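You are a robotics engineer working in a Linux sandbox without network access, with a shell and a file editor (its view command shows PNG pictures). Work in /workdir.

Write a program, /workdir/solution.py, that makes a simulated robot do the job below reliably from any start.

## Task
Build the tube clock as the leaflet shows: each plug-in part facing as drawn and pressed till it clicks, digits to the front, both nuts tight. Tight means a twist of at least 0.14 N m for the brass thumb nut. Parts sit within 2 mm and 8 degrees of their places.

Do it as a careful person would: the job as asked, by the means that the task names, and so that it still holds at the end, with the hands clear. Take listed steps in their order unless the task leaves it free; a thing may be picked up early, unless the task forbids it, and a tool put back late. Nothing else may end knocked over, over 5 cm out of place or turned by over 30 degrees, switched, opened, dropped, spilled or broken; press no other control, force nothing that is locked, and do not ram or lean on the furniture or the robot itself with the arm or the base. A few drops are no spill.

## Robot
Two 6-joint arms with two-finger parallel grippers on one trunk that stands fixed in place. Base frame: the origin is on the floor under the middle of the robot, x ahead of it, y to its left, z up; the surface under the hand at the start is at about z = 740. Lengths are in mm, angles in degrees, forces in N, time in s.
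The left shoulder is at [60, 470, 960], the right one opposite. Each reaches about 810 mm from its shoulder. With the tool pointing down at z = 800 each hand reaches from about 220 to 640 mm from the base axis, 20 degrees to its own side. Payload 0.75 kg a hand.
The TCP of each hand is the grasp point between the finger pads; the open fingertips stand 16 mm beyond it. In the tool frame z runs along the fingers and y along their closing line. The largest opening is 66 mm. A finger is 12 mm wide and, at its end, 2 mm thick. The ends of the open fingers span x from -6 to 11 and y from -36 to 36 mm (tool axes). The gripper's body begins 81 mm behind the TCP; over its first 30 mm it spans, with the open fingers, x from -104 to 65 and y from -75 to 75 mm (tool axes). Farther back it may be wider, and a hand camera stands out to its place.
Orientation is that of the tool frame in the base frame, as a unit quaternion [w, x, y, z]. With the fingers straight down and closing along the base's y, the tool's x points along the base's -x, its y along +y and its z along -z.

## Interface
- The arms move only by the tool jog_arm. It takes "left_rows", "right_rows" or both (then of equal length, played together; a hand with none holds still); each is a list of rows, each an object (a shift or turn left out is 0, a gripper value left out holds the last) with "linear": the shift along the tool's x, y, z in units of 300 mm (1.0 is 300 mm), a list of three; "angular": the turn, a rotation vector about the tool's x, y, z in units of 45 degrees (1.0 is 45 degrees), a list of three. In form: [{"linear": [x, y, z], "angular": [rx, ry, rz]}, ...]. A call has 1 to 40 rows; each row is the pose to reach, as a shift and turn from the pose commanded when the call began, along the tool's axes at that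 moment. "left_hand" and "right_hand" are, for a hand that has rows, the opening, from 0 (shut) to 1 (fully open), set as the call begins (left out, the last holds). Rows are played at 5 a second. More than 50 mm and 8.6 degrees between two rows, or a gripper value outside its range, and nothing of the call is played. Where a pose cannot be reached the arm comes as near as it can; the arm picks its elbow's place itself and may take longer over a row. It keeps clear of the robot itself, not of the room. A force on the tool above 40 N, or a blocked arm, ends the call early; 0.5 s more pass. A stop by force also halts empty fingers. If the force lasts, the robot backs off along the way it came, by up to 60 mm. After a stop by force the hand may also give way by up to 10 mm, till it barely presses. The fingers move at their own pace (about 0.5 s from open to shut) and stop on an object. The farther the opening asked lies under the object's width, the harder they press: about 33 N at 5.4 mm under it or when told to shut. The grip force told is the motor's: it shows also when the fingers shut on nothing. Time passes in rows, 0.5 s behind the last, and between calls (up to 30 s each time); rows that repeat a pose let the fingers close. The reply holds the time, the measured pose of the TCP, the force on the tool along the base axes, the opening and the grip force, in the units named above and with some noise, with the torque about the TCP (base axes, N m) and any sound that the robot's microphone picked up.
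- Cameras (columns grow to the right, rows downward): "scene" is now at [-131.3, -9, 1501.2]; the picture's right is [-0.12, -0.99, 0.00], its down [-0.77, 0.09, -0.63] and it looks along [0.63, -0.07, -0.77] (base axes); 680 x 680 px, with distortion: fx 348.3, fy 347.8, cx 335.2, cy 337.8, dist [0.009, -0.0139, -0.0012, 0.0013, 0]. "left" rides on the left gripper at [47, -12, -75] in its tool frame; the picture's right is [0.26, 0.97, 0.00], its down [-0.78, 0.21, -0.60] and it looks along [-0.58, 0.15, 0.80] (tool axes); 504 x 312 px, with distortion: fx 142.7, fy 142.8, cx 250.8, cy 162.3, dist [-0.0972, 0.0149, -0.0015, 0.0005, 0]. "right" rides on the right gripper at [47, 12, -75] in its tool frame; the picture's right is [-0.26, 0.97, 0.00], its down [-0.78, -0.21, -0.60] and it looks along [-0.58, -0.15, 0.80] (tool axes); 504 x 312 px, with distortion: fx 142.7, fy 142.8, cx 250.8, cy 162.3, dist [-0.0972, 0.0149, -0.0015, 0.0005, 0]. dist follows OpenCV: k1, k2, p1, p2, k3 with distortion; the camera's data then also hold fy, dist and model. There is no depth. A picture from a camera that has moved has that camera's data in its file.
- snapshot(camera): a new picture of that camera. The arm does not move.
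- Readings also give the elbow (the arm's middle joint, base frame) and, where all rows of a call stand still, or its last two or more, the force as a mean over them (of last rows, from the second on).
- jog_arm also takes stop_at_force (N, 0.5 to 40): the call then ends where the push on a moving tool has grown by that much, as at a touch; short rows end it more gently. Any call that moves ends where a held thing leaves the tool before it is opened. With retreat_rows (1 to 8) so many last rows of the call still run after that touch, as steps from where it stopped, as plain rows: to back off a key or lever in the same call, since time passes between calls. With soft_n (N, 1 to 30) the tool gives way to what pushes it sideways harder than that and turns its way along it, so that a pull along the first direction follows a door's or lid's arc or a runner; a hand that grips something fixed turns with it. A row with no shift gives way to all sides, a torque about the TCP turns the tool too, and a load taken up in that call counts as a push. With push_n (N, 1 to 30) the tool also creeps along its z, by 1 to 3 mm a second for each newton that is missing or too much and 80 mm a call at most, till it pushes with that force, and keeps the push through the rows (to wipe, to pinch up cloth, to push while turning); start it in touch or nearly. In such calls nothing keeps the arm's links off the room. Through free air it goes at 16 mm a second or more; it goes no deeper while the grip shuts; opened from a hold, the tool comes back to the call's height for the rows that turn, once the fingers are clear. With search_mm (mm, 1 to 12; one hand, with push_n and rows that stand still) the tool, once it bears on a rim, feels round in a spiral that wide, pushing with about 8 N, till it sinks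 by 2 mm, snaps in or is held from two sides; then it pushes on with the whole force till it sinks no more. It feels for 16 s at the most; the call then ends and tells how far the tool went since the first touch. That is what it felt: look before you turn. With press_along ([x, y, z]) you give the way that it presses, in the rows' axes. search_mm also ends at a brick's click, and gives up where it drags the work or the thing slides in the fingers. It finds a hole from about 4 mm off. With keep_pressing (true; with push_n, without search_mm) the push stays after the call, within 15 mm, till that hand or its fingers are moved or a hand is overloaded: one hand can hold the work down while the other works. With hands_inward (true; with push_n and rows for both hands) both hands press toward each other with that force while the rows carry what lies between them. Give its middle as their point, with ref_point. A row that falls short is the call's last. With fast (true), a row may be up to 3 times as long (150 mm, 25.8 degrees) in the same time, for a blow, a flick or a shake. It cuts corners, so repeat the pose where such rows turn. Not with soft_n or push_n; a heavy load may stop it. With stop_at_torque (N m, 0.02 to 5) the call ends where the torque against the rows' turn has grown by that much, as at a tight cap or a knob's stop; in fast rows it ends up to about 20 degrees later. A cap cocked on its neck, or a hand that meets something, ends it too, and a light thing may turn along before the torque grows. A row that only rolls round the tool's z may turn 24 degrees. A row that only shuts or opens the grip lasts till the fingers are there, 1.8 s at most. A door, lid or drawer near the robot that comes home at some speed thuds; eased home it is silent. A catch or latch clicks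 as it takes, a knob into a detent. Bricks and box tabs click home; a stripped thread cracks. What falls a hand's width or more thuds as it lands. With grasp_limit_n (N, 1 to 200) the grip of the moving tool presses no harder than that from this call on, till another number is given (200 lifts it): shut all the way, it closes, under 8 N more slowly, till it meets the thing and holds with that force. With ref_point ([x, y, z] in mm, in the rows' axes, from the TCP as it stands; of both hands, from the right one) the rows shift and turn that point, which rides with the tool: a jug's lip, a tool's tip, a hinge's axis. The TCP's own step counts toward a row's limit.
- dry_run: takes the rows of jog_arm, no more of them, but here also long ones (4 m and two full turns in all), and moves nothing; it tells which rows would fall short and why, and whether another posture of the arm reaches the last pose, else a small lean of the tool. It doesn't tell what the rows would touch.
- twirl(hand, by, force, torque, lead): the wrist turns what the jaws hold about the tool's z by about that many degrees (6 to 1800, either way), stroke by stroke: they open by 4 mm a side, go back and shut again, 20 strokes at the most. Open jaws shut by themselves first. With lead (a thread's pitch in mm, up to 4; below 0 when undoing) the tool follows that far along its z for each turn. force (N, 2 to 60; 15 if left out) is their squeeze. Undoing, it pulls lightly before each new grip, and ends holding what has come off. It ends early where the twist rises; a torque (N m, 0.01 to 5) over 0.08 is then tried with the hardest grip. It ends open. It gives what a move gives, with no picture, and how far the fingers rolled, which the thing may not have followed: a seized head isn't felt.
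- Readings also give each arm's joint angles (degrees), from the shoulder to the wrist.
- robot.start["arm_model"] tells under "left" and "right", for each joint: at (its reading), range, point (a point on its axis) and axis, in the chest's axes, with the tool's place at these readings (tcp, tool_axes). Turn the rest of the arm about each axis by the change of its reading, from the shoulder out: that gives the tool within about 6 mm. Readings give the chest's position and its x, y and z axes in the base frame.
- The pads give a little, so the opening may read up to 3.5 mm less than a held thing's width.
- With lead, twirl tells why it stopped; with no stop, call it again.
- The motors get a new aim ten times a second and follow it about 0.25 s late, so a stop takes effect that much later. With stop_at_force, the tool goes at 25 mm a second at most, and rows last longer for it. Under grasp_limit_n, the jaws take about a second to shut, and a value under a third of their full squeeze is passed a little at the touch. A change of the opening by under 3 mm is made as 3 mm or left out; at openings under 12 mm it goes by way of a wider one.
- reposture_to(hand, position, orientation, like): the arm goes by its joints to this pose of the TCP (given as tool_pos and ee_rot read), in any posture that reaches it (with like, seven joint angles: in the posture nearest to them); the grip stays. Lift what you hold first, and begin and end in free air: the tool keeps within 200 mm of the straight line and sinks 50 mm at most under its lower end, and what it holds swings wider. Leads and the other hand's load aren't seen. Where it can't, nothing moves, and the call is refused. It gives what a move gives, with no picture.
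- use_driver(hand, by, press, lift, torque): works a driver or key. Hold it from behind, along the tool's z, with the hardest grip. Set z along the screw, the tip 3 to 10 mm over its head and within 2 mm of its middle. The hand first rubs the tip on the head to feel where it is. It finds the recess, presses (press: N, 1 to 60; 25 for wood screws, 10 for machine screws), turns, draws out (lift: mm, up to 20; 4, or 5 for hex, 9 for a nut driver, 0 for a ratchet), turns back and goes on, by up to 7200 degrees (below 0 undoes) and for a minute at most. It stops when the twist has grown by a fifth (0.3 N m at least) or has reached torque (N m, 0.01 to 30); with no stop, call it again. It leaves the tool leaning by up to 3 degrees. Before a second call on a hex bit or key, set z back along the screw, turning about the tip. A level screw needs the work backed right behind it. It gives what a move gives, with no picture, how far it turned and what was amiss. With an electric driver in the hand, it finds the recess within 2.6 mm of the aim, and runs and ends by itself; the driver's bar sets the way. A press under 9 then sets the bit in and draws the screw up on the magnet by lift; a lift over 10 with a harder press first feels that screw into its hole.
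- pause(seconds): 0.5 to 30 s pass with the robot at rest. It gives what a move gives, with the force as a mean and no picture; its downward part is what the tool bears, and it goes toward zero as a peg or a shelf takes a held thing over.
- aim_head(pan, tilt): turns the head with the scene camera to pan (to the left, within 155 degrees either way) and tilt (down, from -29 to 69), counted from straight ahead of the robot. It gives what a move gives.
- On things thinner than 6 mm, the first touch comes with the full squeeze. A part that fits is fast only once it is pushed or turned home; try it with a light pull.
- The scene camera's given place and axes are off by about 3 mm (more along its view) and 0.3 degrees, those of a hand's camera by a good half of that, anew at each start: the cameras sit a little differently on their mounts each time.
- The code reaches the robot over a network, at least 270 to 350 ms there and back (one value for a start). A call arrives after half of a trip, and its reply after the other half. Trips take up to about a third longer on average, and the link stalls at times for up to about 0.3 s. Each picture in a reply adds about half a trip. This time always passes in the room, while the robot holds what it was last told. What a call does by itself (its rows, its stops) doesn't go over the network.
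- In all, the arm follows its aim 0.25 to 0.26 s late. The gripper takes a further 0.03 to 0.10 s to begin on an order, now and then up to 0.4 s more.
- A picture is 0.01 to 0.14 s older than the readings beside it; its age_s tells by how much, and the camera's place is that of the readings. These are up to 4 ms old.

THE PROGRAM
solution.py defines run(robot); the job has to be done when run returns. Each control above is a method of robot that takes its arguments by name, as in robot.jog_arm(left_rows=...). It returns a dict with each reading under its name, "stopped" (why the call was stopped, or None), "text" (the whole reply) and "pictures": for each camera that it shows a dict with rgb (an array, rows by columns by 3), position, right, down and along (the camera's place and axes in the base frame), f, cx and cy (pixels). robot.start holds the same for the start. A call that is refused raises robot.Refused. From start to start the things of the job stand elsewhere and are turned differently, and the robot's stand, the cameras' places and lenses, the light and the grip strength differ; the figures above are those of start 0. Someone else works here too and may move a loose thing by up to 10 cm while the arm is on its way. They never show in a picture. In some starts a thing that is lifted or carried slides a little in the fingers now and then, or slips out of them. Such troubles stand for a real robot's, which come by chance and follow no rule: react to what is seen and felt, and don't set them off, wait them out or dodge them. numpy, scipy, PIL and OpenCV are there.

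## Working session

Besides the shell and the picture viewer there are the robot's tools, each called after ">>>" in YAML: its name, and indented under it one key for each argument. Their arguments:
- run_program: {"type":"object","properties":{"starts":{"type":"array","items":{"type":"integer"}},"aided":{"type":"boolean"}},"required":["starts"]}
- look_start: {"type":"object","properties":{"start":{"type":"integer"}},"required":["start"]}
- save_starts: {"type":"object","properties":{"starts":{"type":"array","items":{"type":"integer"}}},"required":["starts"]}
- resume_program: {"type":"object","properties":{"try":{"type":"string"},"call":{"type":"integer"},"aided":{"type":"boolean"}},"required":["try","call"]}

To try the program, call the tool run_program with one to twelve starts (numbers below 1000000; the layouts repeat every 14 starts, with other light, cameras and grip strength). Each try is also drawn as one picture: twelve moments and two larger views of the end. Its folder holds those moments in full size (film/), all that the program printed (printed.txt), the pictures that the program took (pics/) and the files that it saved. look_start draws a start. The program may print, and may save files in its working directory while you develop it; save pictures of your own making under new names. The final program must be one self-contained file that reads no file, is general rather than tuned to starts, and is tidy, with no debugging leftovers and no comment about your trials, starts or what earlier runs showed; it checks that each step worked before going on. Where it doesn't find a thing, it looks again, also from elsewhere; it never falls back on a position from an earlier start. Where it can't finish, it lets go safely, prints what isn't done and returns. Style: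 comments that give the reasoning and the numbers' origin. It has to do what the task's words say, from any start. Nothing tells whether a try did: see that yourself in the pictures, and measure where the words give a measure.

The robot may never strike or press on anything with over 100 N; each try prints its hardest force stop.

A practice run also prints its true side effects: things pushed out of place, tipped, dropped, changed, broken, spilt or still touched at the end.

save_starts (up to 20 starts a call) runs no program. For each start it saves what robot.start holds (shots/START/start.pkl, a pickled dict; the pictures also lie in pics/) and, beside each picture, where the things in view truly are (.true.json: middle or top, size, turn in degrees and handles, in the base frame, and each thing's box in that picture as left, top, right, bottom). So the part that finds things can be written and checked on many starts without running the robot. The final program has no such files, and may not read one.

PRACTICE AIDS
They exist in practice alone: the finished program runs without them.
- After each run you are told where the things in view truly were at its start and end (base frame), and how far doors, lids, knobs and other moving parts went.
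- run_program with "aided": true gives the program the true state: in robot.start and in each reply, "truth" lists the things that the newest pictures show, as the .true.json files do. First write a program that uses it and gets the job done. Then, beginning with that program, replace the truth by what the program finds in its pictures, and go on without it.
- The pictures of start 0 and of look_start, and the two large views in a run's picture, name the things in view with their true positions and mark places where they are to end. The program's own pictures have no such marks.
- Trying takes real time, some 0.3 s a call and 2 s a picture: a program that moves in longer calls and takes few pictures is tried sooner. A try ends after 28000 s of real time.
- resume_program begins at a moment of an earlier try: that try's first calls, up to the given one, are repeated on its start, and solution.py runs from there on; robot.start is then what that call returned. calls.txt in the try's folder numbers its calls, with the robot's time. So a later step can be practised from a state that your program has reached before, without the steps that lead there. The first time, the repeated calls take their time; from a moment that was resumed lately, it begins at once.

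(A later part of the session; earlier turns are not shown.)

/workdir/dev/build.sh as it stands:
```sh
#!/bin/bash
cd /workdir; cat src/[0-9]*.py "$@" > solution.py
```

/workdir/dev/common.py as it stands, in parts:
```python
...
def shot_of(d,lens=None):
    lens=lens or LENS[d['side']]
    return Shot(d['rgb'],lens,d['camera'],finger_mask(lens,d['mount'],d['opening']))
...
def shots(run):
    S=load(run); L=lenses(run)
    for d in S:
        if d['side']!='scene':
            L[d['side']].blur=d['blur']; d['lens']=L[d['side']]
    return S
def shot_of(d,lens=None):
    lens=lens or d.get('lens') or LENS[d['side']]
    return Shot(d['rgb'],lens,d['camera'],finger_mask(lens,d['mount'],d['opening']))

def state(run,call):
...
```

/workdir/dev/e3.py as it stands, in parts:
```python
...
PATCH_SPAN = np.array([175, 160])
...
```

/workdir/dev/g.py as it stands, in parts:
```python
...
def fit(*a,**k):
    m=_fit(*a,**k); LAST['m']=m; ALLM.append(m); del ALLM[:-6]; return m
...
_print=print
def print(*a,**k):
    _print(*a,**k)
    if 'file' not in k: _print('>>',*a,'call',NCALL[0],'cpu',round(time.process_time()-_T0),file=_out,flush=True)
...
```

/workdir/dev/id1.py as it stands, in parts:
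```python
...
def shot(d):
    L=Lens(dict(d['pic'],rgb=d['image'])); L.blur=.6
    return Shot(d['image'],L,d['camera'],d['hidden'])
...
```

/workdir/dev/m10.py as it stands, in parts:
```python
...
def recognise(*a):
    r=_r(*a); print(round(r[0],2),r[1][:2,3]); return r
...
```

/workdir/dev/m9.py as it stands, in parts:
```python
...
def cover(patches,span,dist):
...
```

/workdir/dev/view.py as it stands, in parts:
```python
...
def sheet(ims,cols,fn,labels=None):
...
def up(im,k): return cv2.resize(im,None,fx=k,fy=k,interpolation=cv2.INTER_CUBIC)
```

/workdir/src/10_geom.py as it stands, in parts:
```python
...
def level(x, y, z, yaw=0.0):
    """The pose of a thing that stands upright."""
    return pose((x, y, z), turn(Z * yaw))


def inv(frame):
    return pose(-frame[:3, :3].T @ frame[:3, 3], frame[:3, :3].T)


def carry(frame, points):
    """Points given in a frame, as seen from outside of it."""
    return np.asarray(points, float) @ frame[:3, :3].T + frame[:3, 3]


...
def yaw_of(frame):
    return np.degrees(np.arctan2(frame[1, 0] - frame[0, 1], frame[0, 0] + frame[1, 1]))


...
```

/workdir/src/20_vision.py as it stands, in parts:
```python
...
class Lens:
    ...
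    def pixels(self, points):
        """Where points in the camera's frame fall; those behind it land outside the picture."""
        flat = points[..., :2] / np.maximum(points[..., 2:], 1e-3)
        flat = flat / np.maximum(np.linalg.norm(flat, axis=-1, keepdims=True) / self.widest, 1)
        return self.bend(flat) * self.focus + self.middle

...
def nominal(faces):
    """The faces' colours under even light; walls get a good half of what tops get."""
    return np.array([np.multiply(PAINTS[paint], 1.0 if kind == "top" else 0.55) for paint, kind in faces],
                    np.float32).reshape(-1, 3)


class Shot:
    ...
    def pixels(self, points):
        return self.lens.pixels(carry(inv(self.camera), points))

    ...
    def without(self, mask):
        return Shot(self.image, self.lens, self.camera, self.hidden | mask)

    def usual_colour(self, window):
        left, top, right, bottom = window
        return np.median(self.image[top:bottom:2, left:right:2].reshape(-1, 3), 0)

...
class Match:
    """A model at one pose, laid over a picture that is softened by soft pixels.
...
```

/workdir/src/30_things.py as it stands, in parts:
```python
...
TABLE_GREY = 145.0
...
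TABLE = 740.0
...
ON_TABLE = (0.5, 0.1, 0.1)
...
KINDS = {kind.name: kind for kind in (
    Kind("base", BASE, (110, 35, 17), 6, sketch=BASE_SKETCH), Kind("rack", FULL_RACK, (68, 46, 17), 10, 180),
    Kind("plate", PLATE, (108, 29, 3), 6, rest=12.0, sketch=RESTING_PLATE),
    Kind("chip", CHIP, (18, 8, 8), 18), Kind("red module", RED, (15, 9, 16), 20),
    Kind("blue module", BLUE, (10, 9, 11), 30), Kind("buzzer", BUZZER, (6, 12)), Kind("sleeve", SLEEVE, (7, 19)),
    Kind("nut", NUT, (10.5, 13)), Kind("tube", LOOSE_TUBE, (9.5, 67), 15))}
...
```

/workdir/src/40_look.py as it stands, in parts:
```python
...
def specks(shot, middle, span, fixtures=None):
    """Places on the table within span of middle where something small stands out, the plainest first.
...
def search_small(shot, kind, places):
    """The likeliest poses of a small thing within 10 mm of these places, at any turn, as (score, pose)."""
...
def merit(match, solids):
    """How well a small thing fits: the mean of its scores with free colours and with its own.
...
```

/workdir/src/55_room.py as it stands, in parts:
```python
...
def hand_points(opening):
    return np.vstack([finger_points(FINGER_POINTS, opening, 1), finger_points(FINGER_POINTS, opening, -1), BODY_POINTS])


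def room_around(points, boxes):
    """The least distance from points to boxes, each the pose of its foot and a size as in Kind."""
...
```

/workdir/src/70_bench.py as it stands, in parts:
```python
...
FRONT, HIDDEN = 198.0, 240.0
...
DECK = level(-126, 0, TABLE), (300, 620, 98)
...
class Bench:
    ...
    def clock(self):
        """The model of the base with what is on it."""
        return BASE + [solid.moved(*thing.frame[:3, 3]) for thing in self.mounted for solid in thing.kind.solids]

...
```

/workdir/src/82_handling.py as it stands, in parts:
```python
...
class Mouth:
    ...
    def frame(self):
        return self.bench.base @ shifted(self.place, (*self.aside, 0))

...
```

```bash
cd /workdir/dev; export OMP_NUM_THREADS=1; cat m10.py; cat chk.py | head -40; sed -n '/^def specks/,/^def search_large/p' ../src/40_look.py; ls ../runs/069_start86 | head -40 | tr '\n' ' '
```

```text
from chk import *
import types,time
# comb on run 86's own calibration pictures, which happen to show the blue module in the strip
job=state('066_start51',64); b=job.bench; b.eluded=[]; d='/workdir/runs/068_start86/pics/'
b.base=level(304,-24,TABLE,-90); b.loose=[]; b.lost={'blue module':np.zeros(3)}
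def hp():
    for f in ('100_right','115_right','092_left'):
        j=get(d+f+'.png'); arm=job.arms['right' in f]; L=Lens(j)
        yield Shot(j['rgb'],L,campose(j),finger_mask(L,arm.mount,66)),np.array([250,-20,TABLE])
job.hand_pictures=hp
_r=recognise
def recognise(*a):
    r=_r(*a); print(round(r[0],2),r[1][:2,3]); return r
import chk,common; common.recognise=recognise
t=time.time(); job.comb('blue module'); print([(t.kind.name,t.frame[:2,3]) for t in b.loose],time.time()-t)
# For unaided runs: the last pictures of the bare board from each end (taken while the sleeves go on).
from common import *
def pics(d):
    return sorted(glob.glob(d+'/pics/*.png'),key=lambda f:int(os.path.basename(f).split('_')[0]))
def get(f,rgb=True):
    j=json.load(open(f[:-4]+'.json'))
    if rgb: j['rgb']=np.array(Image.open(f).convert('RGB'))
    return j
def gold(im):
    r,g,b=im[:150].astype(float).transpose(2,0,1)
    return ((g>1.9*b)&(r>1.05*g)&(r<1.5*g)&(r>70)).sum()
if __name__=='__main__':
    ims=[];lab=[]
    for d in sorted(glob.glob(f'/workdir/runs/{sys.argv[1]}_*'))[int(sys.argv[2]):int(sys.argv[3])]:
        last={}
        for f in pics(d):
            if 'scene' in f or int(os.path.basename(f).split('_')[0])<250: continue
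            j=get(f); c=campose(j); tip=c[:3,3]+c[:3,:3]@np.array([0,-10,100.])
            if abs(tip[0]-300)<55 and 765<tip[2]<850:
                if gold(j['rgb'])>4500 and len(last)==2: break
                if 60<abs(tip[1]+12)<140: last[tip[1]>0]=f
        for k in (False,True):
            ims.append(get(last[k])['rgb'][:200,80:420]); lab.append(os.path.basename(d)[4:]+' '+os.path.basename(last[k]))
    sheet([up(i,1.15) for i in ims],4,'/workdir/v/a.png',lab)
def specks(shot, middle, span, fixtures=None):
    """Places on the table within span of middle where something small stands out, the plainest first.

    The parts stand out by 45 grey levels or more, and the table's grain by under 25.  fixtures is a picture of what
    stood out before and is no part.
    """
    strength = standing_out(shot, middle)
    rows, columns = np.nonzero((strength == cv2.dilate(strength, np.ones((5, 5)))) & (strength > 26))
    places, strength = shot.on_level(np.c_[columns, rows], TABLE + 6), strength[rows, columns]
    good = (carry(inv(shot.camera), places)[:, 2] > 0) & (np.abs(places - middle)[:, :2] < span).all(1)
    if fixtures is not None:
        good &= map_coordinates(fixtures.image, fixtures.pixels(places).T[::-1], order=1) < 0.6 * strength
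    return places[good][np.argsort(-strength[good])] - Z * 6


def distinct(found, kind, count):
    """The best few of a list of (score, pose) that are not the same find twice."""
    best = []
    for score, frame in sorted(found, key=first_of, reverse=True):
        if len(best) < count and all(apart(frame, other) > max(14, kind.size[-2])
                                     or (kind.large and frame[:2, 0] @ other[:2, 0] < 0) for _, other in best):
            best.append((score, frame))
    return best


def search_large(shot, kind, sketch, middle, span):
calls.txt film film.png lenses.pkl log.pkl moves.pkl out.txt pics printed.txt solution.py state0.pkl state132.pkl state143.pkl state147.pkl state196.pkl state201.pkl state205.pkl state22.pkl state253.pkl state264.pkl state268.pkl state318.pkl state329.pkl state333.pkl state7.pkl state80.pkl state87.pkl state91.pkl state92.pkl 
```

```bash
cd /workdir; cat src/55_room.py; sed -n '1,200p' src/85_steps.py
```

```text
# ----------------------------------------------------------------------------
# Keeping clear.  The hand is a cloud of points and each thing an upright box.
# ----------------------------------------------------------------------------


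def box_points(low, high, spacing):
    """Points on the faces of a box."""
    lines = [np.linspace(a, b, int((b - a) / spacing) + 2) for a, b in zip(low, high)]
    grid = np.stack(np.meshgrid(*lines), -1).reshape(-1, 3)
    return grid[((grid == low) | (grid == high)).any(1)]


# The body as the robot's description gives it, drawn on to the wrist, and the camera's housing.
BODY_POINTS = np.vstack([
    box_points((-104, -75, -111), (65, 75, -81), 20), box_points((-50, -50, -230), (65, 50, -111), 30),
    [(x, y, z) for x, z in ((31, -88), (47, -75), (63, -62), (77, -81)) for y in (-35, -12, 12, 35)]])
# One finger, from its 2 mm end back to the slide: the corners of its section at each depth.
FINGER_POINTS = np.array([(x, y, z) for z in (16, 12, 8, 3, -3, -10, -20, -32, -45, -60)
                          for x in np.linspace(-2 - 0.36 * (16 - z), 10 + 0.2 * (16 - z), 4)
                          for y in (0.1 * (16 - z), 2.5 + 0.44 * (16 - z))])


def hand_points(opening):
    return np.vstack([finger_points(FINGER_POINTS, opening, 1), finger_points(FINGER_POINTS, opening, -1), BODY_POINTS])


def room_around(points, boxes):
    """The least distance from points to boxes, each the pose of its foot and a size as in Kind."""
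    least = np.inf
    for frame, size in boxes:
        at = np.abs(carry(inv(frame), points) - Z * size[-1] / 2)
        if len(size) == 3:
            out = at - (*size[:2], size[2] / 2)
        else:
            out = np.c_[np.hypot(*at.T[:2]) - size[0], at[:, 2] - size[1] / 2]
        least = min(least, (np.linalg.norm(np.maximum(out, 0), axis=1) + np.minimum(out.max(1), 0)).min())
    return float(least)


def room_ahead(points):
    """How far points are from the leaflets, which stand along the mats' far edge and lean back by some 20 degrees."""
    return float((690 + 0.35 * (points[:, 2] - TABLE) - points[:, 0]).min())


def raised(arm, tool, by):
    """The pose so much higher, drawn in toward the shoulder as far as the arm's reach asks."""
    for back in range(0, 200, 5):
        higher = shifted(tool, Z * by - heading_vector(arm.outward(tool[:3, 3])) * back)
        if arm.leeway(higher) > 0:
            return higher
    return tool


def travel(arm, target, boxes, load=None, margin=22.0):
    """Takes the hand to a pose by the lowest way that keeps it and its load (points in the tool's frame) clear.

    The margin is twice what the soft joints sag on a long move.
    """
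    points = hand_points(arm.opening) if load is None else np.vstack([hand_points(arm.opening), load])

    def room(tool):
        cloud = carry(tool, points)
        return min(room_around(cloud, boxes), cloud[:, 2].min() - TABLE)

    start, best = arm.tool, None
    lower = min(start[2, 3], target[2, 3])
    for rise in range(0, 281, 20):
        ends = [raised(arm, tool, max(lower + rise - tool[2, 3], 0)) for tool in (start, target)]
        first = arm.solve(ends[0])
        path = [first] + arm.line(ends[1], 20, first)
        least = min(room(arm.tool_at(joints)) for joints in path if joints is not None)
        if best is None or least > best[0] + 1:
            best = least, ends
        if least > margin:
            break
    over_start, over_target = best[1]
    if norm(gap(over_start, start)) > 1:
        reply = arm.move(over_start, over_target)
    else:
        reply = arm.move(over_target)
    if norm(gap(over_target, target)) > 1 and not reply["stopped"]:
        reply = arm.move(target, pace=20)
    return reply


# ----------------------------------------------------------------------------
# The job.
# ----------------------------------------------------------------------------

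# Where the base is built on: across the robot, digits toward it, near enough for both arms to reach all of it.
WORK_PLACE = level(300, -20, TABLE, -90)
# How nearly a part is aimed: about the play between it and its socket, hole or stud.
PLAY = {"sleeve": 0.6, "plate": 0.45, "nut": 0.6, "tube": 0.8}
# The torques at which tightening strokes stop.  The reading is some 0.03 N m unsure, so it takes two stops well
# over the 0.14 N m asked for; a weak grip slips on the knurl at about 0.2.
TORQUES = (0.2, 0.2, 0.2, 0.2, 0.18, 0.18, 0.17, 0.17)


class Job(Handling):
    """The leaflet's steps."""

    def prepare(self):
        """Calibrates the arms and brings the base to where both can work on it."""
        first = self.nearest(self.bench.base)
        if first not in self.ready():
            self.learn_arms((first, VIEWS))
        if self.astray(0) or self.in_the_way(self.bench.base):
            self.place_base()
            self.survey()
        self.learn_arms(*((arm, VIEWS[3:6] if arm in self.ready() else VIEWS) for arm in (first, self.other(first))))

    def astray(self, more):
        """Whether the base is too far from the work place or too near the deck; more widens the limits."""
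        off = gap(self.bench.base, WORK_PLACE)
        return norm(off[:2]) > 90 + more or abs(off[5]) > 12 + more or off[0] < -10 - more

    def in_the_way(self, place):
        """The things that would leave a finger no room beside a base at that place."""
        return [thing for thing in self.bench.loose
                if room_around(carry(thing.frame, thing.cloud()), [(place, (110, 35, 50))]) < 18]

    def place_base(self):
        """Carries the base to a free place near the work place; small parts that lie there are moved off first."""
        bench, hemmed_in = self.bench, self.in_the_way(self.bench.base)

        def cost(place):
            off = gap(place, WORK_PLACE)
            # Moving a small part weighs as much as 60 mm of distance; the others cannot be moved.
            return 0.2 * abs(off[0]) + 0.15 * abs(off[1]) + 0.2 * abs(off[5]) + sum(
                100 if thing in hemmed_in or thing.racked or thing.kind.large else 12
                for thing in self.in_the_way(place))

        place = min((nudged(WORK_PLACE, (x, y, 0, 0, 0, yaw)) for x in range(0, 61, 15) for y in range(-40, 61, 20)
                     for yaw in (0, -10, 10)), key=cost)
        for thing in self.in_the_way(place):
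            if thing not in hemmed_in:
                self.check_lie(thing)
                self.shift(thing, place)
        taken = self.take(Thing(KINDS["base"], upright(bench.base, TABLE)), [(0, place)])
        if taken is None:
            raise Trouble("the base is out of reach")
        self.see_held(taken[0], taken[0].look())
        self.set_down(*taken)

    def check_lie(self, thing):
        """Once a part of some kind has been lost, any of that kind may lie on its side."""
        if thing.kind.part in self.bench.lost and not (thing.kind.large or thing.racked or thing.perched):
            self.stand_up(thing)

    def fetch(self, name):
        """Takes up a part of this kind.  Gives the arm and the part's pose on the base."""
        bench = self.bench
        if name not in ("plate", "tube") and bench.eludes(name):
            self.comb(name)
        if not bench.of_kind(name):
            self.hunt(name)
        # What has given trouble waits its turn.  The near row of tubes goes first, as it hides the far one.
        thing = min(bench.of_kind(name), key=lambda thing: (
            not thing.perched, bench.misses(thing) + thing.fumbles, thing.racked, thing.frame[0, 3]))
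        self.check_lie(thing)
        for shifts in range(4):
            if name == "tube" and not thing.perched:
                self.face_tube(thing)
            base = upright(bench.base, TABLE)
            yaws = ALL_ROUND if thing.kind.round else [0]
            taken = self.take(thing, [(self.seat_cost(name, seat), base @ seat @ level(0, 0, 0, yaw))
                                      for seat in bench.wanted(name) for yaw in yaws])
            if taken is not None:
                return taken[0], inv(base) @ taken[1]
            # If a handier place does not help, it may take the other arm to reach the seat.
            self.shift(thing, base, hand_over=shifts == 1)
        raise Trouble(f"no grip for the {name}")

    def seat_cost(self, name, seat):
        """A tube's seat beside another tube suits few grips, so it is filled as soon as one does."""
        beside = any(thing.kind.name == "tube" and apart(thing.frame, seat) < 30 for thing in self.bench.mounted)
        return 4.0 if name == "tube" and not beside else 0.0

    def push_home(self, arm, forces):
        """Presses harder and harder till the click; by the task's words a push fit takes 30 N at the most."""
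        for force in forces:
            if not self.link.latched:
                arm.press(-Z * force, TIP)

    def set_module(self, arm, seat):
        """Sets a module into its socket, where it stands 2 mm lower than on the rim."""
        socket = Mouth(self.bench, seat, RIM, 0.4)
        rim = Mouth(self.bench, shifted(seat, (-3 * np.sign(seat[0, 3] - 10), 3, 0)), RIM, 1.0)
        self.hover(arm, rim)
        # Pictures leave the module's height in doubt along their line of sight, so it is felt on the rim first.
        higher = np.clip(self.land(arm, rim, 4), -2.5, 3.5)
        self.raise_held(arm, higher)
        for _ in self.pecks(arm, socket):
            self.land(arm, socket, 3)
            # The socket rubs; more than 5 N would tip a module that stands on the rim.
            arm.press(-4 * Z, TIP)
            # Fingertips that end low on the module meet the rim before it is down.
            if self.link.latched or socket.depth(arm) > np.clip(carry(inv(arm.hold), PAD)[:, 2].min() - 0.8, 0.8, 1.5):
                return
            if socket.depth(arm) < -1.2 and higher > 1.5:
                # This is the rim, and at the first touch the module had slid off it into the socket.
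                self.raise_held(arm, -2)
                higher -= 2

    @staticmethod
    def raise_held(arm, by):
        """Takes the held part to be that much higher, on the same line of sight."""
        frame = arm.tool @ arm.hold
        sight = frame[:3, 3] - (arm.tool @ arm.mount)[:3, 3]
        arm.hold = inv(arm.tool) @ shifted(frame, sight * by / sight[2])

    def set_tube(self, arm, seat):
        """Takes a tube through its hole in the plate and into the ring under that."""
        self.insert(arm, Mouth(self.bench, seat, PLATE_TOP, PLAY["tube"]), PLATE_TOP - RIM)
        ring = Mouth(self.bench, seat, RING_TOP, 0.5)
        for count in self.pecks(arm, ring):
            if count:
                self.land(arm, ring, 4)
            # The ring rubs; a tube that follows 8 N by a third of the ring's height is in it.
            arm.press(-8 * Z, TIP)
            if self.link.latched or ring.depth(arm) > 2.3:
                return

    def plug_in(self, arm, seat):
        """Sets a module or a tube into its socket and presses it till it clicks."""
        bench, thing, self.link.latched = self.bench, arm.held, False
        tube = thing.kind.name == "tube"
        (self.set_tube if tube else self.set_module)(arm, seat)
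        # The pads pass on some 21 N to the glass, and 10 N to the 4 mm by which they hold a module.
        self.push_home(arm, (16, 21) if tube else (10,))
        bench.perch(thing, seat)
        self.let_go(arm)
        if not self.link.latched:
            # The fingers cannot follow a module into its socket, so the last push comes from above.
            self.press_on(carry(seat, Z * thing.kind.size[-1]), (8, 15, 21, 28))
        if not self.link.latched:
            raise Trouble(f"the {thing.kind.name} does not click home")
        bench.loose.remove(thing)
        bench.book(thing, seat, SEATED)

    def press_on(self, point, forces):
        """Presses on a point of the clock with the shut fingers upright; leaning ones would press with a corner."""
        bench = self.bench
        arm = self.nearest(bench.base @ pose(point))
        grip = max((Grip(point[:2], pointing(heading), point[2], point[2] + 3).tool for heading in (0, 180)),
                   key=lambda grip: grip[:3, 0] @ (inv(bench.base) @ arm.tool)[:3, 0])
        arm.grip(0)
        self.go(arm, shifted(bench.base @ grip, 25 * Z))
        self.see_base(arm, arm.look())
        arm.move(shifted(bench.base @ grip, 8 * Z), pace=10)
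        arm.settle(shifted(bench.base @ grip, 6 * Z), 0.8, 3)
        arm.move(shifted(bench.base @ grip, -2 * Z), pace=3, free=False)
        self.push_home(arm, forces)
        arm.ease()
        arm.move(arm.tool @ pose(-40 * Z), pace=8, free=False)

    def slip_on(self, arm, seat):
        """Lets a sleeve, the plate or a nut down over the studs.

        A nut stops where its thread begins.  A part that rubs on the way drops the rest when the fingers open.
        """
        thing, stud = arm.held, Mouth(self.bench, seat, STUD, PLAY[arm.held.kind.name])
        rest = NUT_LOOSE if thing.kind.name == "nut" else seat[2, 3]
        try:
            self.insert(arm, stud, STUD - rest)
        except Trouble:
            # A nut that is on its stud is let go there, as it may have caught the thread.
            if thing.kind.name == "nut" and arm.held is thing and stud.depth(arm) > 1.5:
                self.bench.book(thing, seat, rest)
            raise
        self.bench.book(thing, seat, rest)
        self.let_go(arm, 16)

    def bed_plate(self, arm, plate):
        """The plate may hang askew on a stud; a light push beside that stud lets it drop."""
        for _ in range(3):
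            holes = carry(self.see_mounted(arm, plate), plate.kind.feet)
            high = holes[holes[:, 2].argmax()]
            if high[2] < PLATE_SEAT + 2.5:
                return
            self.link.latched = False
            self.press_on(np.array([0.85 * high[0], 12, PLATE_TOP]), (3,))
        raise Trouble("the plate does not lie flat on the sleeves")
```

```bash
cd /workdir/dev; export OMP_NUM_THREADS=1; cat common.py; sed -n '/^def standing_out/,/^def specks/p;/^def search_small/,/^def find_tube/p' ../src/40_look.py; sed -n '/^def view_pose/,/^def /p' ../src/*.py | head -30;  sed -n '/def stays/,$p' ../src/70_bench.py
```

```text
import sys; sys.path.insert(0,'/workdir/dev')
from view import *
import glob,json,os
from scipy.spatial.transform import Rotation
for _f in sorted(glob.glob('/workdir/src/[0-9]*.py')): exec(compile(open(_f).read(),_f,'exec'))
np.set_printoptions(suppress=True,precision=2,linewidth=200)
def q2R(q): return Rotation.from_quat([q[1],q[2],q[3],q[0]]).as_matrix()
def campose(p):
    u,_,v=np.linalg.svd(np.stack([p['right'],p['down'],p['along']],1)); return pose(p['position'],u@v)
def start(i): return pickle.load(open(f'/workdir/shots/{i}/start.pkl','rb'))
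_S3=start(3); LENS={s:Lens(_S3['pictures'][s]) for s in ('left','right')}
def shot_of(d,lens=None):
    lens=lens or LENS[d['side']]
    return Shot(d['rgb'],lens,d['camera'],finger_mask(lens,d['mount'],d['opening']))
def crop(sh,p,r,size=240):
    c=sh.pixels(np.array(p,float)); k=size/(2*r*143/norm(np.array(p)-sh.camera[:3,3]))
    return cv2.warpAffine(sh.image,np.array([[k,0,size/2-k*c[0]],[0,k,size/2-k*c[1]]]),(size,size),flags=cv2.INTER_CUBIC)

def lenses(run):
    d=glob.glob(f'/workdir/runs/{run}*')[0]; L=pickle.load(open(d+'/lenses.pkl','rb')); out={}
    for k,v in L.items():
        if 'rgb' in v: out[k]=Lens(v)
        else: out[k]=Lens.__new__(Lens); out[k].__dict__.update(v)
    return out
def shots(run):
    S=load(run); L=lenses(run)
    for d in S:
        if d['side']!='scene':
            L[d['side']].blur=d['blur']; d['lens']=L[d['side']]
    return S
def shot_of(d,lens=None):
    lens=lens or d.get('lens') or LENS[d['side']]
    return Shot(d['rgb'],lens,d['camera'],finger_mask(lens,d['mount'],d['opening']))

def state(run,call):
    d=glob.glob(f'/workdir/runs/{run}*')[0]; L=lenses(run); G=globals()
    class U(pickle.Unpickler):
        def find_class(self,m,n): return G[n] if m=='sol' else super().find_class(m,n)
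        def persistent_load(self,i):
            if i[0]=='kind': return LIES[i[1]][i[2]] if len(i)>2 and i[2] else KINDS[i[1]]
            if i[0]=='robot': return None
            L[i[1]].blur=i[2]; return L[i[1]]
    return U(open(f'{d}/state{call}.pkl','rb')).load()
def states(run): return sorted(int(f.split('state')[-1][:-4]) for f in glob.glob(f'/workdir/runs/{run}*/state*.pkl'))
NAMES={'base':'clock base','plate':'gold cover plate','rack':'tube rack','chip':'controller chip','red module':'red power module','blue module':'blue timer module','buzzer':'round buzzer','sleeve':'black sleeve','nut':'brass thumb nut','tube':'digit tube'}
def true(d,name): return [t for t in d['truth'] or [] if t['name']==NAMES[name]]
def trio(m,k=3): return [up(m.image,k),up(m.drawn,k),up(128+3*m.error,k)]
KINDS['other']=KINDS['sleeve']
def standing_out(shot, middle):
    """By how many grey levels each spot of a small part's size differs from the table round it."""
    size = 18 * shot.lens.focus[0] / norm(middle - shot.camera[:3, 3])
    return blur(np.linalg.norm(shot.contrast(size, 0.6)[2], axis=-1), size / 4)


def specks(shot, middle, span, fixtures=None):
def search_small(shot, kind, places):
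    """The likeliest poses of a small thing within 10 mm of these places, at any turn, as (score, pose)."""
    found = []
    for place in places:
        reach = 10 * shot.lens.focus[0] / norm(place - shot.camera[:3, 3])
        found += [spot(shot, kind.solids, level(*place, yaw), reach) for yaw in kind.turns]
    return distinct(found, kind, 6)


def merit(match, solids):
    """How well a small thing fits: the mean of its scores with free colours and with its own.

    It is 0 where the thing is mostly hidden, or far too bright or too dark for the light.
    """
    plain = Match(match.shot, solids, match.frame, 1.2, stiff=1e5)
    if min(match.shown, plain.shown) < 0.3:
        return 0.0
    light = match.shot.usual_colour((0, 0, None, match.shot.lens.height * 2 // 3)).mean() / TABLE_GREY
    own = (plain.shares[..., 1:] @ nominal(plain.faces)).mean(-1).sum() / plain.body.sum()
    # Sheen adds up to 70 grey levels, also to what is black.
    return (match.score + plain.score) / 2 if 0.3 < plain.gain / light < 1.6 + 70 / own else 0.0


def recognise(shot, kind, frame, span, turns, known=True):
    """The best (merit, pose) of a small thing seen from near by, within span of frame and about at one of these turns.

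    Near-square parts fit fairly well a quarter turn round, so each quarter is tried in full.  Sheen can make a dark
    part stand out less than the hand's shadow does, so a known pose is also tried as it is and by its pattern.
    """
    scale, quarters = shot.lens.focus[0] / norm(frame[:3, 3] - shot.camera[:3, 3]), {}
    for yaw in turns:
        found = spot(shot, kind.solids, frame @ level(0, 0, 0, yaw), span * scale)
        quarters.setdefault(round(yaw / 90) % 4, []).append(found)
    starts = [max(quarter, key=first_of)[1] for quarter in quarters.values()]
    if known:
        patterns = [slide(shot, kind.solids, frame @ level(0, 0, 0, 90 * quarter), 8 * scale) for quarter in quarters]
        starts += [frame] + [found for _, found in sorted(patterns, key=first_of)[-2:]]
    doubt = (4, 4, *ON_TABLE, 0.01 if kind.round else 10)
    matches = [fit(shot, kind.solids, start, doubt, (2, 1, 0)) for start in starts]
    return max(((merit(match, kind.solids), upright(match.frame, frame[2, 3])) for match in matches), key=first_of)


def tube_likeness(shot, feet, ways):
    """How much a picture shows of tubes that begin at feet and point along ways, from 0 to 1.

    Glass fits no model from all sides.  But a tube's foot is half as bright as all that is round it, and its glass
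    differs by a third from what lies to both sides.  Each is sampled 3 mm within and 3 mm beyond its outline.
    """
    aside = np.cross(ways, feet - shot.camera[:3, 3])
    aside /= np.linalg.norm(aside, axis=1, keepdims=True)
    along, across = np.meshgrid([-5, 4, 9, 15, 24, 32, 40, 48], [-12, -6.5, 6.5, 12], indexing="ij")
    near_side = feet + 6 * np.cross(ways, aside)
    at = shot.pixels(near_side + np.multiply.outer(along, ways) + np.multiply.outer(across, aside))
    picture = np.where(shot.hidden[..., None], np.nan, np.log(blur(shot.image, 0.7) + 20))
    colours = np.stack([map_coordinates(picture[..., k], at.T[::-1], order=1, cval=np.nan).T for k in range(3)])
    inside, step = colours[:, :, 1:3].mean((0, 2)), colours[:, :, ::3] - colours[:, :, 1:3]
    foot = inside[1:4].mean(0)
    darker = np.array([step[:, 1:4].mean((0, 1)).min(0), inside[0] - foot, inside[4:].mean(0) - foot]) / np.log(2)
    glass = np.linalg.norm(step[:, 4:], axis=0).min(1) / 0.3
    # What is hidden counts as much as clutter does.
    return (0.3, 0.1, 0.2, 0.1, 0.1, 0.1, 0.1) @ np.nan_to_num(np.clip(np.vstack([darker, glass]), -1, 1), nan=0.3)


def find_tube(shots, places, ways):
def view_pose(arm, point, distance, spin=0.0, lean=0.0, toward=0.0):
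    """A tool pose that has the point in the free upper half of the hand's picture.

    spin and toward count from the line that leads out from the shoulder.  The tool leans out
    farther where the arm would not reach otherwise.
    """
    out = arm.outward(point)
    sight = np.array([-0.12, -np.sign(arm.mount[1, 3]) * 0.08, 1.0])
    for more in range(0, 60, 4):
        axes = turn(np.cross(heading_vector(out), Z) * more) @ pointing(out + spin, lean, out + toward)
        tool = pose(point - axes @ (sight * distance + arm.mount[:3, 3]), axes)
        if arm.leeway(tool) > 2:
            return tool
    return None


def calibrate(arms, anchors):
    def stays(thing, shot):
        """Whether a part is still taken to be where it was.  If so it keeps its name, whatever else has turned up."""
        if thing.sure:
            return True
        return not (thing.doubted or thing.kind.large) and spot(shot, thing.kind.solids, thing.frame, 1)[0] > 0.55

    def survey(self, shot):
        """Takes stock anew in a picture of the whole bench, whose base has been found."""
        self.stale, self.loose = False, [thing for thing in self.loose if self.stays(thing, shot)]
        self.find_rack(shot.without(shot.cover(self.clock(), self.base, 1)))
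        if self.missing("plate"):
            self.find_plate(self.bare(shot))
        self.find_small(shot, SMALL_BENCH, SMALL_SPAN)
        self.clutter = specks(self.bare(shot), BENCH, BENCH_SPAN)[:45]
        if self.fixtures is None and not (self.lost or self.mounted) and not any(map(self.missing, LIES)):
            # What the parked hands hide counts as fixtures too.
            strength = np.maximum(standing_out(self.bare(shot), BENCH), np.float32(255) * shot.hidden)
            self.fixtures = Shot(cv2.dilate(strength, np.ones((3, 3))), shot.lens, shot.camera)
```

```bash
cd /workdir/dev; export OMP_NUM_THREADS=1; cat > c1.py <<'E'
from common import *
ims=[];lab=[]
for run,lo,p in (('069_start86',40,(216,79)),('069_start48',33,(207,147)),('069_start55',35,(214,91)),('069_start65',28,(211,-321))):
    S=shots(run)
    for k in range(lo,lo+4):
        d=S[k]; sh=shot_of(d); im=d['rgb'].copy(); c=sh.pixels(np.array([*p,746.])); 
        cv2.circle(im,(int(c[0]),int(c[1])),16,(255,0,255),1)
        ims.append(up(im,.8)); lab.append(f"{run[-2:]} #{k} {d['side']} {d['camera'][:3,3].round()}")
sheet(ims,4,'/workdir/v/a.png',lab)
E
python c1.py
```

```text
(no output)
```

View /workdir/v/a.png

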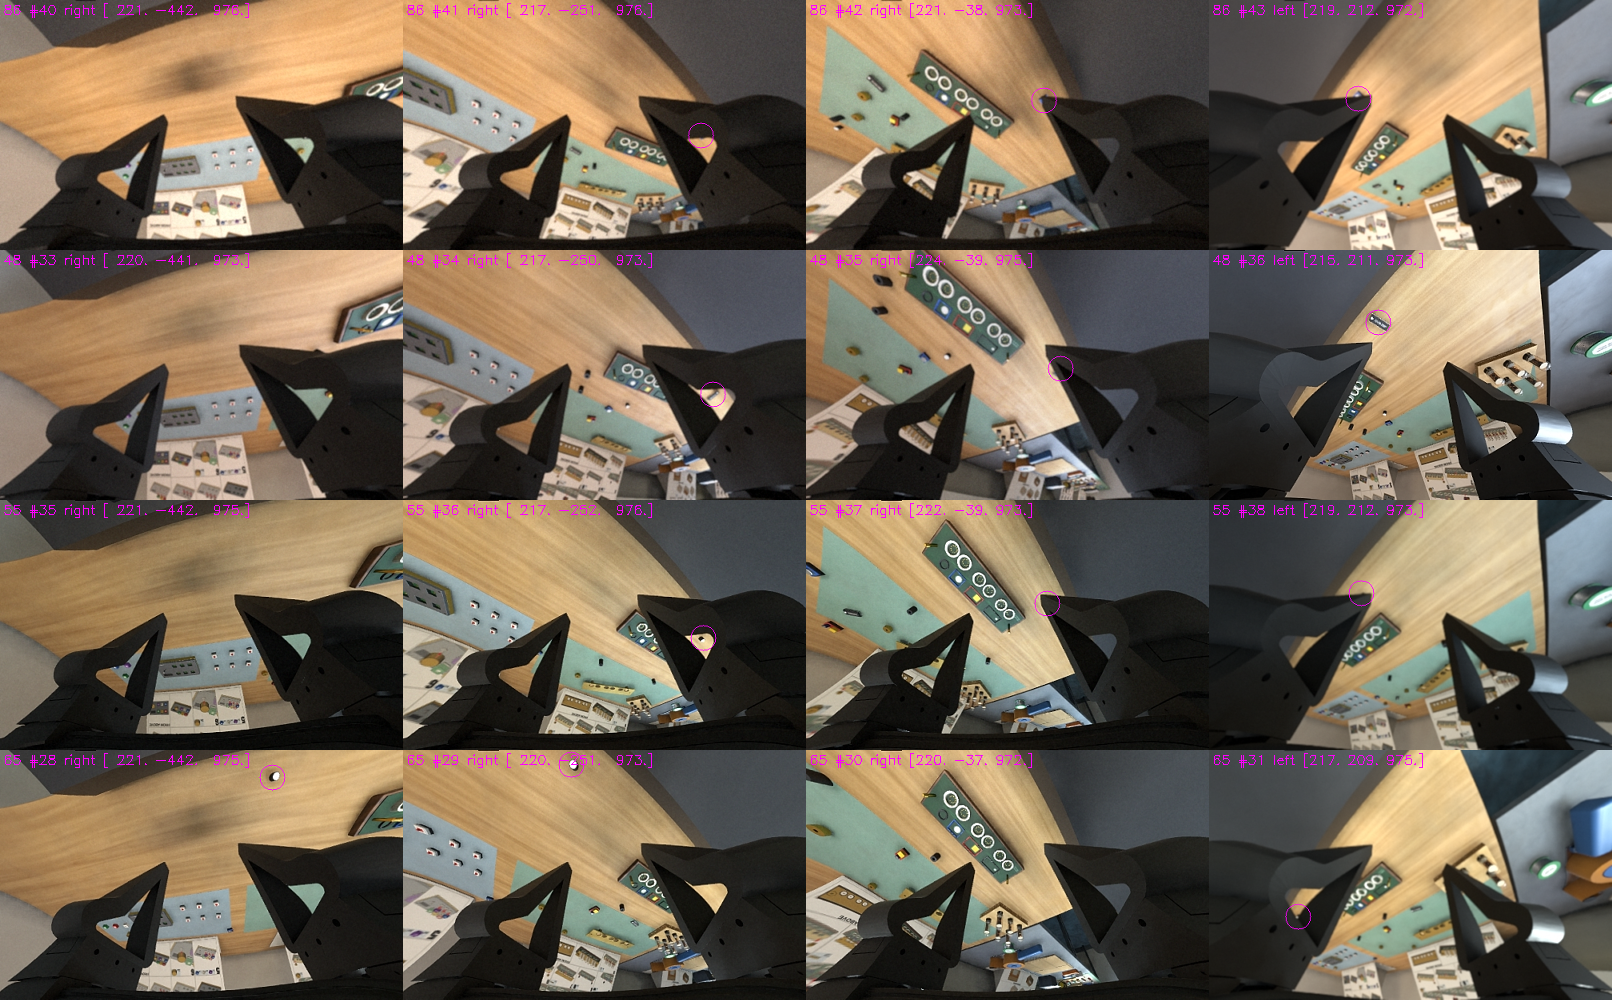

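```bash
cd /workdir/dev; export OMP_NUM_THREADS=1; cat > c2.py <<'E'
from common import *
S=shots('069_start48'); job=state('069_start48',129); b=job.bench
sh=shot_of(S[36]); patch=np.array([250,200,TABLE]); 
sh=sh.without(sh.cover(b.clock(),b.base,2))
P=specks(sh,patch,PATCH_SPAN); print(P[:12,:2].round().tolist())
for sc,f in search_small(sh,KINDS['chip'],[p for p in P if p[0]>FRONT][:45]):
    r=recognise(sh,KINDS['chip'],f,4,range(0,360,90)); print(round(sc,2),f[:2,3],round(r[0],2),r[1][:2,3],yaw_of(r[1]))
f=level(209.5,148,TABLE,15)
m=fit(sh,KINDS['chip'].solids,f,(4,4,*ON_TABLE,10),(2,1,0)); print(m.score,m.frame[:3,3],merit(m,KINDS['chip'].solids),KINDS['chip'].merit)
plain=Match(m.shot,KINDS['chip'].solids,m.frame,1.2,stiff=1e5); print(plain.score,plain.gain,m.shot.usual_colour((0,0,None,m.shot.lens.height*2//3)).mean()/TABLE_GREY,(plain.shares[..., 1:] @ nominal(plain.faces)).mean(-1).sum() / plain.body.sum())
S=shots('069_start65')
ims=[S[k]['rgb'] for k in (40,41,42,43)]
for k in (40,41): d=S[k]; T=d['camera']@inv(d['mount']); print(T[:3,3],T[:3,0],T[:3,1],T[:3,2],d['joints'],d['opening']); c=carry(T,hand_points(d['opening'])); print(room_around(c,[DECK]))
sheet(ims,2,'/workdir/v/a.png',list('abcd'))
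E
python c2.py; grep -n "call 150\|call 170\|call 190\|call 149" ../runs/069_start65/out.txt | cut -c1-300;  grep -A1 "recover call 150" ../runs/069_start65/out.txt; sed -n '/^def room_cost/,$p' ../src/75_plan.py
```

```text
[[415.0, 263.0], [198.0, 147.0], [211.0, 150.0], [171.0, 258.0], [178.0, 73.0], [176.0, 154.0], [212.0, 117.0], [387.0, 329.0], [216.0, 180.0]]
0.69 [207.08 148.21] 0.0 [207.86 148.52] 15.81534243710894
0.57 [417.55 266.46] 0.58 [423.91 263.73] -106.64162963758677
0.39 [418.87 251.84] 0.61 [426.64 246.31] 146.24676715607333
0.33 [432.08 267.38] 0.6 [424.4 263.7] -105.6014257836383
-1.57 [212.36 130.45] 0.0 [212.68 136.09] 106.86650878829157
-1.96 [216.   166.49] 0.0 [216.65 162.9 ] -83.3858080696859
0.8779209330677986 [207.79 148.52 739.95] 0.0 0.55
0.7319833338260651 1.7888721 0.61609197 62.37416
[ 225.01 -317.09  809.5 ] [ 0.97 -0.   -0.25] [ 0.   -1.    0.01] [-0.25 -0.01 -0.97] [  36.6     7.2   138.42    7.24   47.01 -152.77] 26.0
41.04981284358617
[ 212.1  -318.64  773.96] [ 0.97 -0.   -0.26] [ 0. -1.  0.] [-0.26 -0.   -0.97] [  37.67   13.39  141.43   10.41   38.09 -155.47] 26.0
25.31634576933731
31:   call 150 stopped in row 9 (right hand): the force on the tool passed its  
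32:>> Trouble: the right hand has met something. call 150 cpu 73
33:== recover call 150 last shot #41 last scores 0.94 0.94 0.94
41:   call 170 stopped in row 9 (right hand): the force on the tool passed its  
42:>> Trouble: the right hand has met something. call 170 cpu 84
43:== recover call 170 last shot #47 last scores 0.96 0.95 0.96
51:   call 190 stopped in row 9 (right hand): the force on the tool passed its  
52:>> Trouble: the right hand has met something. call 190 cpu 93
53:== recover call 190 last shot #53 last scores 0.96 0.97 0.96
== recover call 150 last shot #41 last scores 0.94 0.94 0.94
 line 2347, in take  line 2397, in close_on  line 2381, in feel_table  line 1177, in move  line 1137, in follow
def room_cost(tool, opening, boxes, least=1.5):
    """Counts against a pose with little room round the hand."""
    cloud = carry(tool, hand_points(opening))
    body = cloud[-len(BODY_POINTS):]
    room = min(room_around(cloud, boxes), room_around(body, boxes) - 5, body[:, 2].min() - TABLE - 5)
    return np.inf if room < least else 1.5 * max(6 - room, 0) + 0.2 * max(15 - room_ahead(body), 0)


def plan(arms, thing, goals, boxes, rough, misses):
    """The best (arm, grip, goal) to take a thing to one of the goals, each (cost, pose); None if there is none.

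    After a miss the costs are shuffled a little, so that the next try is with another grip and from another side.
    """
    chance = np.random.default_rng(misses)
    offers = [(grip.cost + reach_cost(arm, thing.frame @ grip.tool, 15) + 6 * misses * chance.random(), arm, grip)
              for grip in grips(thing, rough) for arm in arms]
    best = np.inf, None
    for cost, arm, grip in sorted(offers, key=first_of):
        if cost >= best[0]:
            break
        start = thing.frame @ grip.tool
        cost += room_cost(start, grip.opening, boxes)
        if cost >= best[0]:
            continue
        spin = arm.solve(start)[5]
        ends = [(extra + reach_cost(arm, goal @ grip.tool, 25), goal)
                for extra, goal in goals if cost + extra < best[0]]
        for more, goal in sorted(ends, key=first_of):
            if cost + more >= best[0]:
                break
            # To let go, the fingers open by 7 mm or so.
            end = goal @ grip.tool
            more += 0.01 * abs(arm.solve(end)[5] - spin) + room_cost(end, grip.width + 7, boxes, 0.5)
            if cost + more < best[0]:
                best = cost + more, (arm, grip, goal)
    return best[1]
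```

View /workdir/runs/069_start65/film.png

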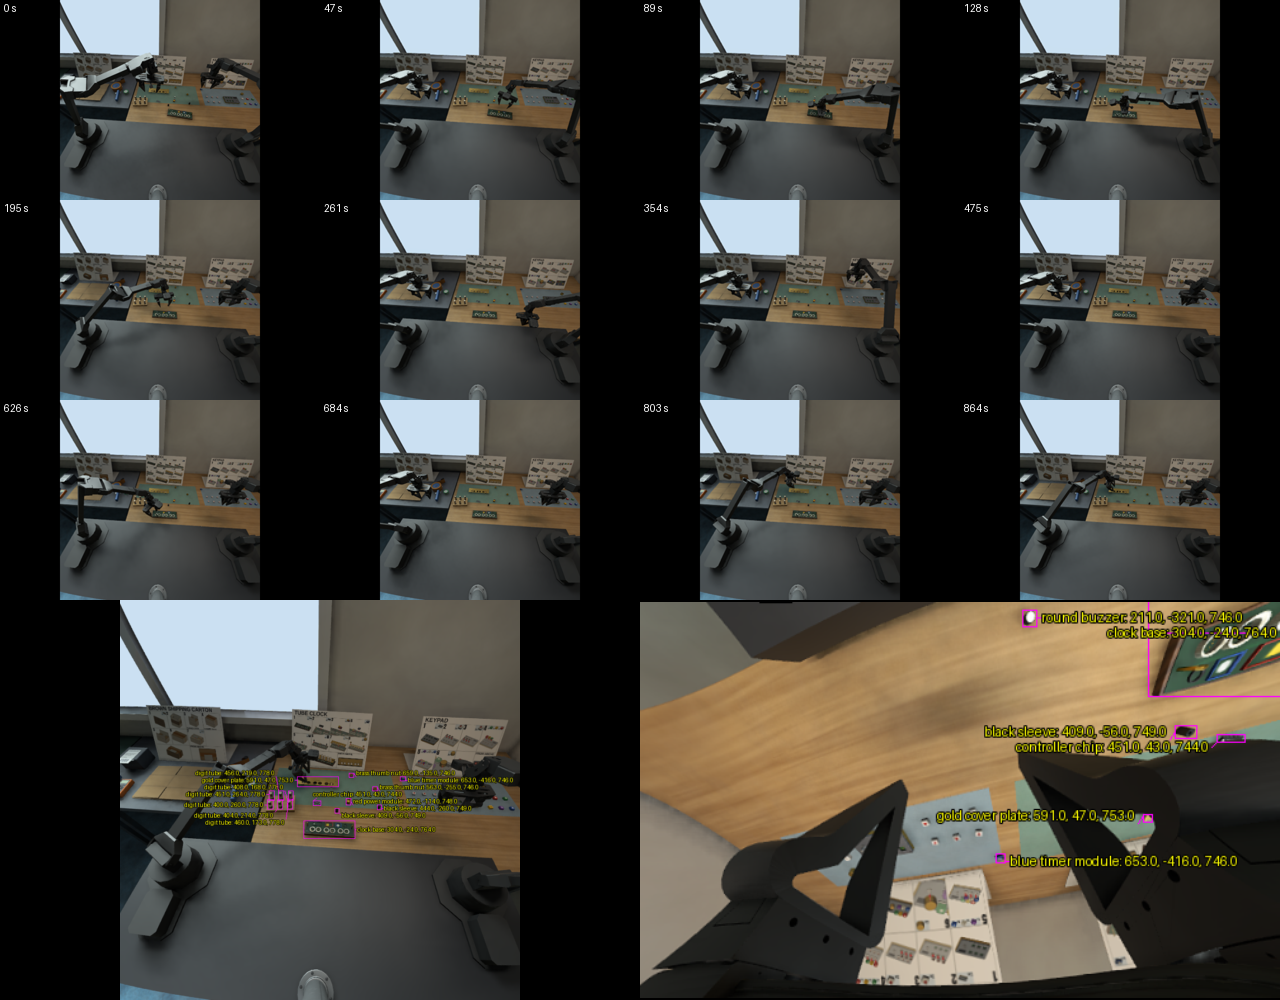

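```bash
cd /workdir; cp -r src src_old_069; sed -n '/^class Lens/,/^class Solid/p;/^class Shot/,/^class Match/p' src/20_vision.py | head -150; grep -n "usual_colour\|TABLE_GREY" src/*.py
```

```text
class Lens:
    """A camera's pixels and their rays, with OpenCV's distortion model."""

    def __init__(self, picture):
        self.height, self.width = picture["rgb"].shape[:2]
        self.focus = np.array([picture["f"], picture.get("fy", picture["f"])])
        self.middle = np.array([picture["cx"], picture["cy"]])
        self.dist = np.array(picture.get("dist", np.zeros(5)), float)
        grid = np.stack(np.meshgrid(np.arange(self.width), np.arange(self.height)), -1)
        rays = self.rays(grid)[..., :2]
        by_row, by_column = np.gradient(rays, axis=(0, 1))
        slope = np.stack([by_column, by_row], -1)
        self.flat = rays.astype(np.float32)
        self.sub = np.stack([rays + slope @ offset for offset in SUB_PIXELS]).astype(np.float32)
        self.stretch = np.linalg.inv(slope).astype(np.float32)
        # An edge's softness in pixels; find_blur measures it for the hands' cameras.
        self.blur = 0.8
        # The distortion polynomial folds back far outside the picture, so points are kept within this radius.
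        self.widest = 1.3 * np.linalg.norm(rays, axis=-1).max()

    def bend(self, flat):
        k1, k2, p1, p2, k3 = self.dist
        x, y = flat[..., 0], flat[..., 1]
        r2 = x * x + y * y
        scale = 1 + r2 * (k1 + r2 * (k2 + r2 * k3))
        return np.stack([x * scale + 2 * p1 * x * y + p2 * (r2 + 2 * x * x),
                         y * scale + 2 * p2 * x * y + p1 * (r2 + 2 * y * y)], -1)

    def rays(self, pixels):
        """The pixels' rays at depth 1, by undoing the distortion step by step."""
        wanted = (np.asarray(pixels, float) - self.middle) / self.focus
        flat = wanted.copy()
        for _ in range(25):
            flat -= 0.8 * (self.bend(flat) - wanted)
        return np.concatenate([flat, np.ones_like(flat[..., :1])], -1)

    def pixels(self, points):
        """Where points in the camera's frame fall; those behind it land outside the picture."""
        flat = points[..., :2] / np.maximum(points[..., 2:], 1e-3)
        flat = flat / np.maximum(np.linalg.norm(flat, axis=-1, keepdims=True) / self.widest, 1)
        return self.bend(flat) * self.focus + self.middle

    def window(self, points, margin):
        """The part of the picture that holds these points, as left, top, right, bottom."""
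        at = self.pixels(points)
        size = (self.width, self.height)
        return (*np.clip(np.floor(at.min(0) - margin), 0, size).astype(int),
                *np.clip(np.ceil(at.max(0) + margin + 1), 0, size).astype(int))


class Solid:
class Shot:
    """A picture, the pose of its camera and the pixels that show something else than the work."""

    def __init__(self, rgb, lens, camera, hidden=None):
        self.image = np.asarray(rgb, np.float32)
        self.lens, self.camera = lens, camera
        self.hidden = np.zeros(self.image.shape[:2], bool) if hidden is None else hidden
        self.kept = {}

    def pixels(self, points):
        return self.lens.pixels(carry(inv(self.camera), points))

    def on_level(self, pixels, height):
        """The points at that height that show in these pixels."""
        rays = self.lens.rays(pixels) @ self.camera[:3, :3].T
        return self.camera[:3, 3] + rays * (height - self.camera[2, 3]) / rays[..., 2:]

    def cover(self, solids, frame, margin=2):
        """The pixels that solids at this pose would fill."""
        seen = inv(self.camera) @ frame
        left, top, right, bottom = window = self.lens.window(carry(seen, corners_of(solids)), 2)
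        mask = np.zeros_like(self.hidden)
        mask[top:bottom, left:right] = draw(solids, seen, self.lens, window)[0].any(0)
        return grow(mask, margin)

    def without(self, mask):
        return Shot(self.image, self.lens, self.camera, self.hidden | mask)

    def usual_colour(self, window):
        left, top, right, bottom = window
        return np.median(self.image[top:bottom:2, left:right:2].reshape(-1, 3), 0)

    def detail(self, soft):
        """The picture without its slow changes, and the square of that."""
        if soft not in self.kept:
            free = (~self.hidden).astype(np.float32)
            image = Match.spread(self.image, free, soft + 0.1)
            image = (image - Match.spread(image, free, 4 + soft)) * free[..., None]
            self.kept[soft] = image, (image ** 2).sum(-1)
        return self.kept[soft]

    def contrast(self, size, soft):
        """The free pixels, the table with things of that size wiped off it, what was wiped off, and their products."""
        width = 2 * int(1.6 * 2 ** np.ceil(np.log2(max(size, 8)))) + 1
        if (width, soft) not in self.kept:
            free = (~self.hidden).astype(np.float32)
            filled = np.where(self.hidden[..., None], Match.spread(self.image, free, width / 6, True), self.image)
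            ground = cv2.medianBlur(np.clip(filled, 0, 255).astype(np.uint8), width) * free[..., None]
            rest = Match.spread(self.image, free, soft) * free[..., None] - ground
            self.kept[width, soft] = free, ground, rest, [(a * b).sum(-1) for a, b in (
                (rest, rest), (rest, ground), (ground, ground))]
        return self.kept[width, soft]


class Match:
src/20_vision.py:203:    def usual_colour(self, window):
src/30_things.py:9:# Colours (RGB) under a light in which the table has TABLE_GREY on the mean.
src/30_things.py:20:TABLE_GREY = 145.0
src/40_look.py:44:    drawn = colours + (1 - blur(body, np.hypot(soft, shot.lens.blur)))[..., None] * shot.usual_colour(window)
src/40_look.py:72:    light = total(ground, np.dstack([near / 3] * 3)) / (total(free, near) + 1e-3) / TABLE_GREY
src/40_look.py:151:    light = match.shot.usual_colour((0, 0, None, match.shot.lens.height * 2 // 3)).mean() / TABLE_GREY
```

```bash
cd /workdir; cat > dev/z.py <<'E'

RESUME=('069_start62',22)
def main(job):
    arm=job.arms[0]
    for k in range(5):
        pass
def run(robot):
    rows=lambda z,n:[{"linear":[0,0,z*(k+1)/n/300]} for k in range(n)]
    def rep(r): _print(r['left_tool_pos'],r['left_opening'],r['left_grip_force'],r['left_wrist_force'],r.get('heard'),[ (t['centre'],t['yaw'],t.get('tilt')) for t in (r.get('truth') or {'things':[]})['things'] if 'chip' in t['name']] if isinstance(r.get('truth'),dict) else [(t['centre'],t['yaw'],t.get('tilt')) for t in r.get('truth') or [] if 'chip' in t['name']])
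    rep(robot.start)
    robot.snapshot(camera='left')
    rep(robot.jog_arm(left_rows=rows(0,3)))
    robot.snapshot(camera='left')
    rep(robot.jog_arm(left_rows=rows(0,3),left_hand=1.0))
    r=robot.snapshot(camera='left'); rep(robot.pause(seconds=2))
    robot.snapshot(camera='left')
E
dev/build.sh dev/g.py dev/z.py
```

```text
(no output)
```

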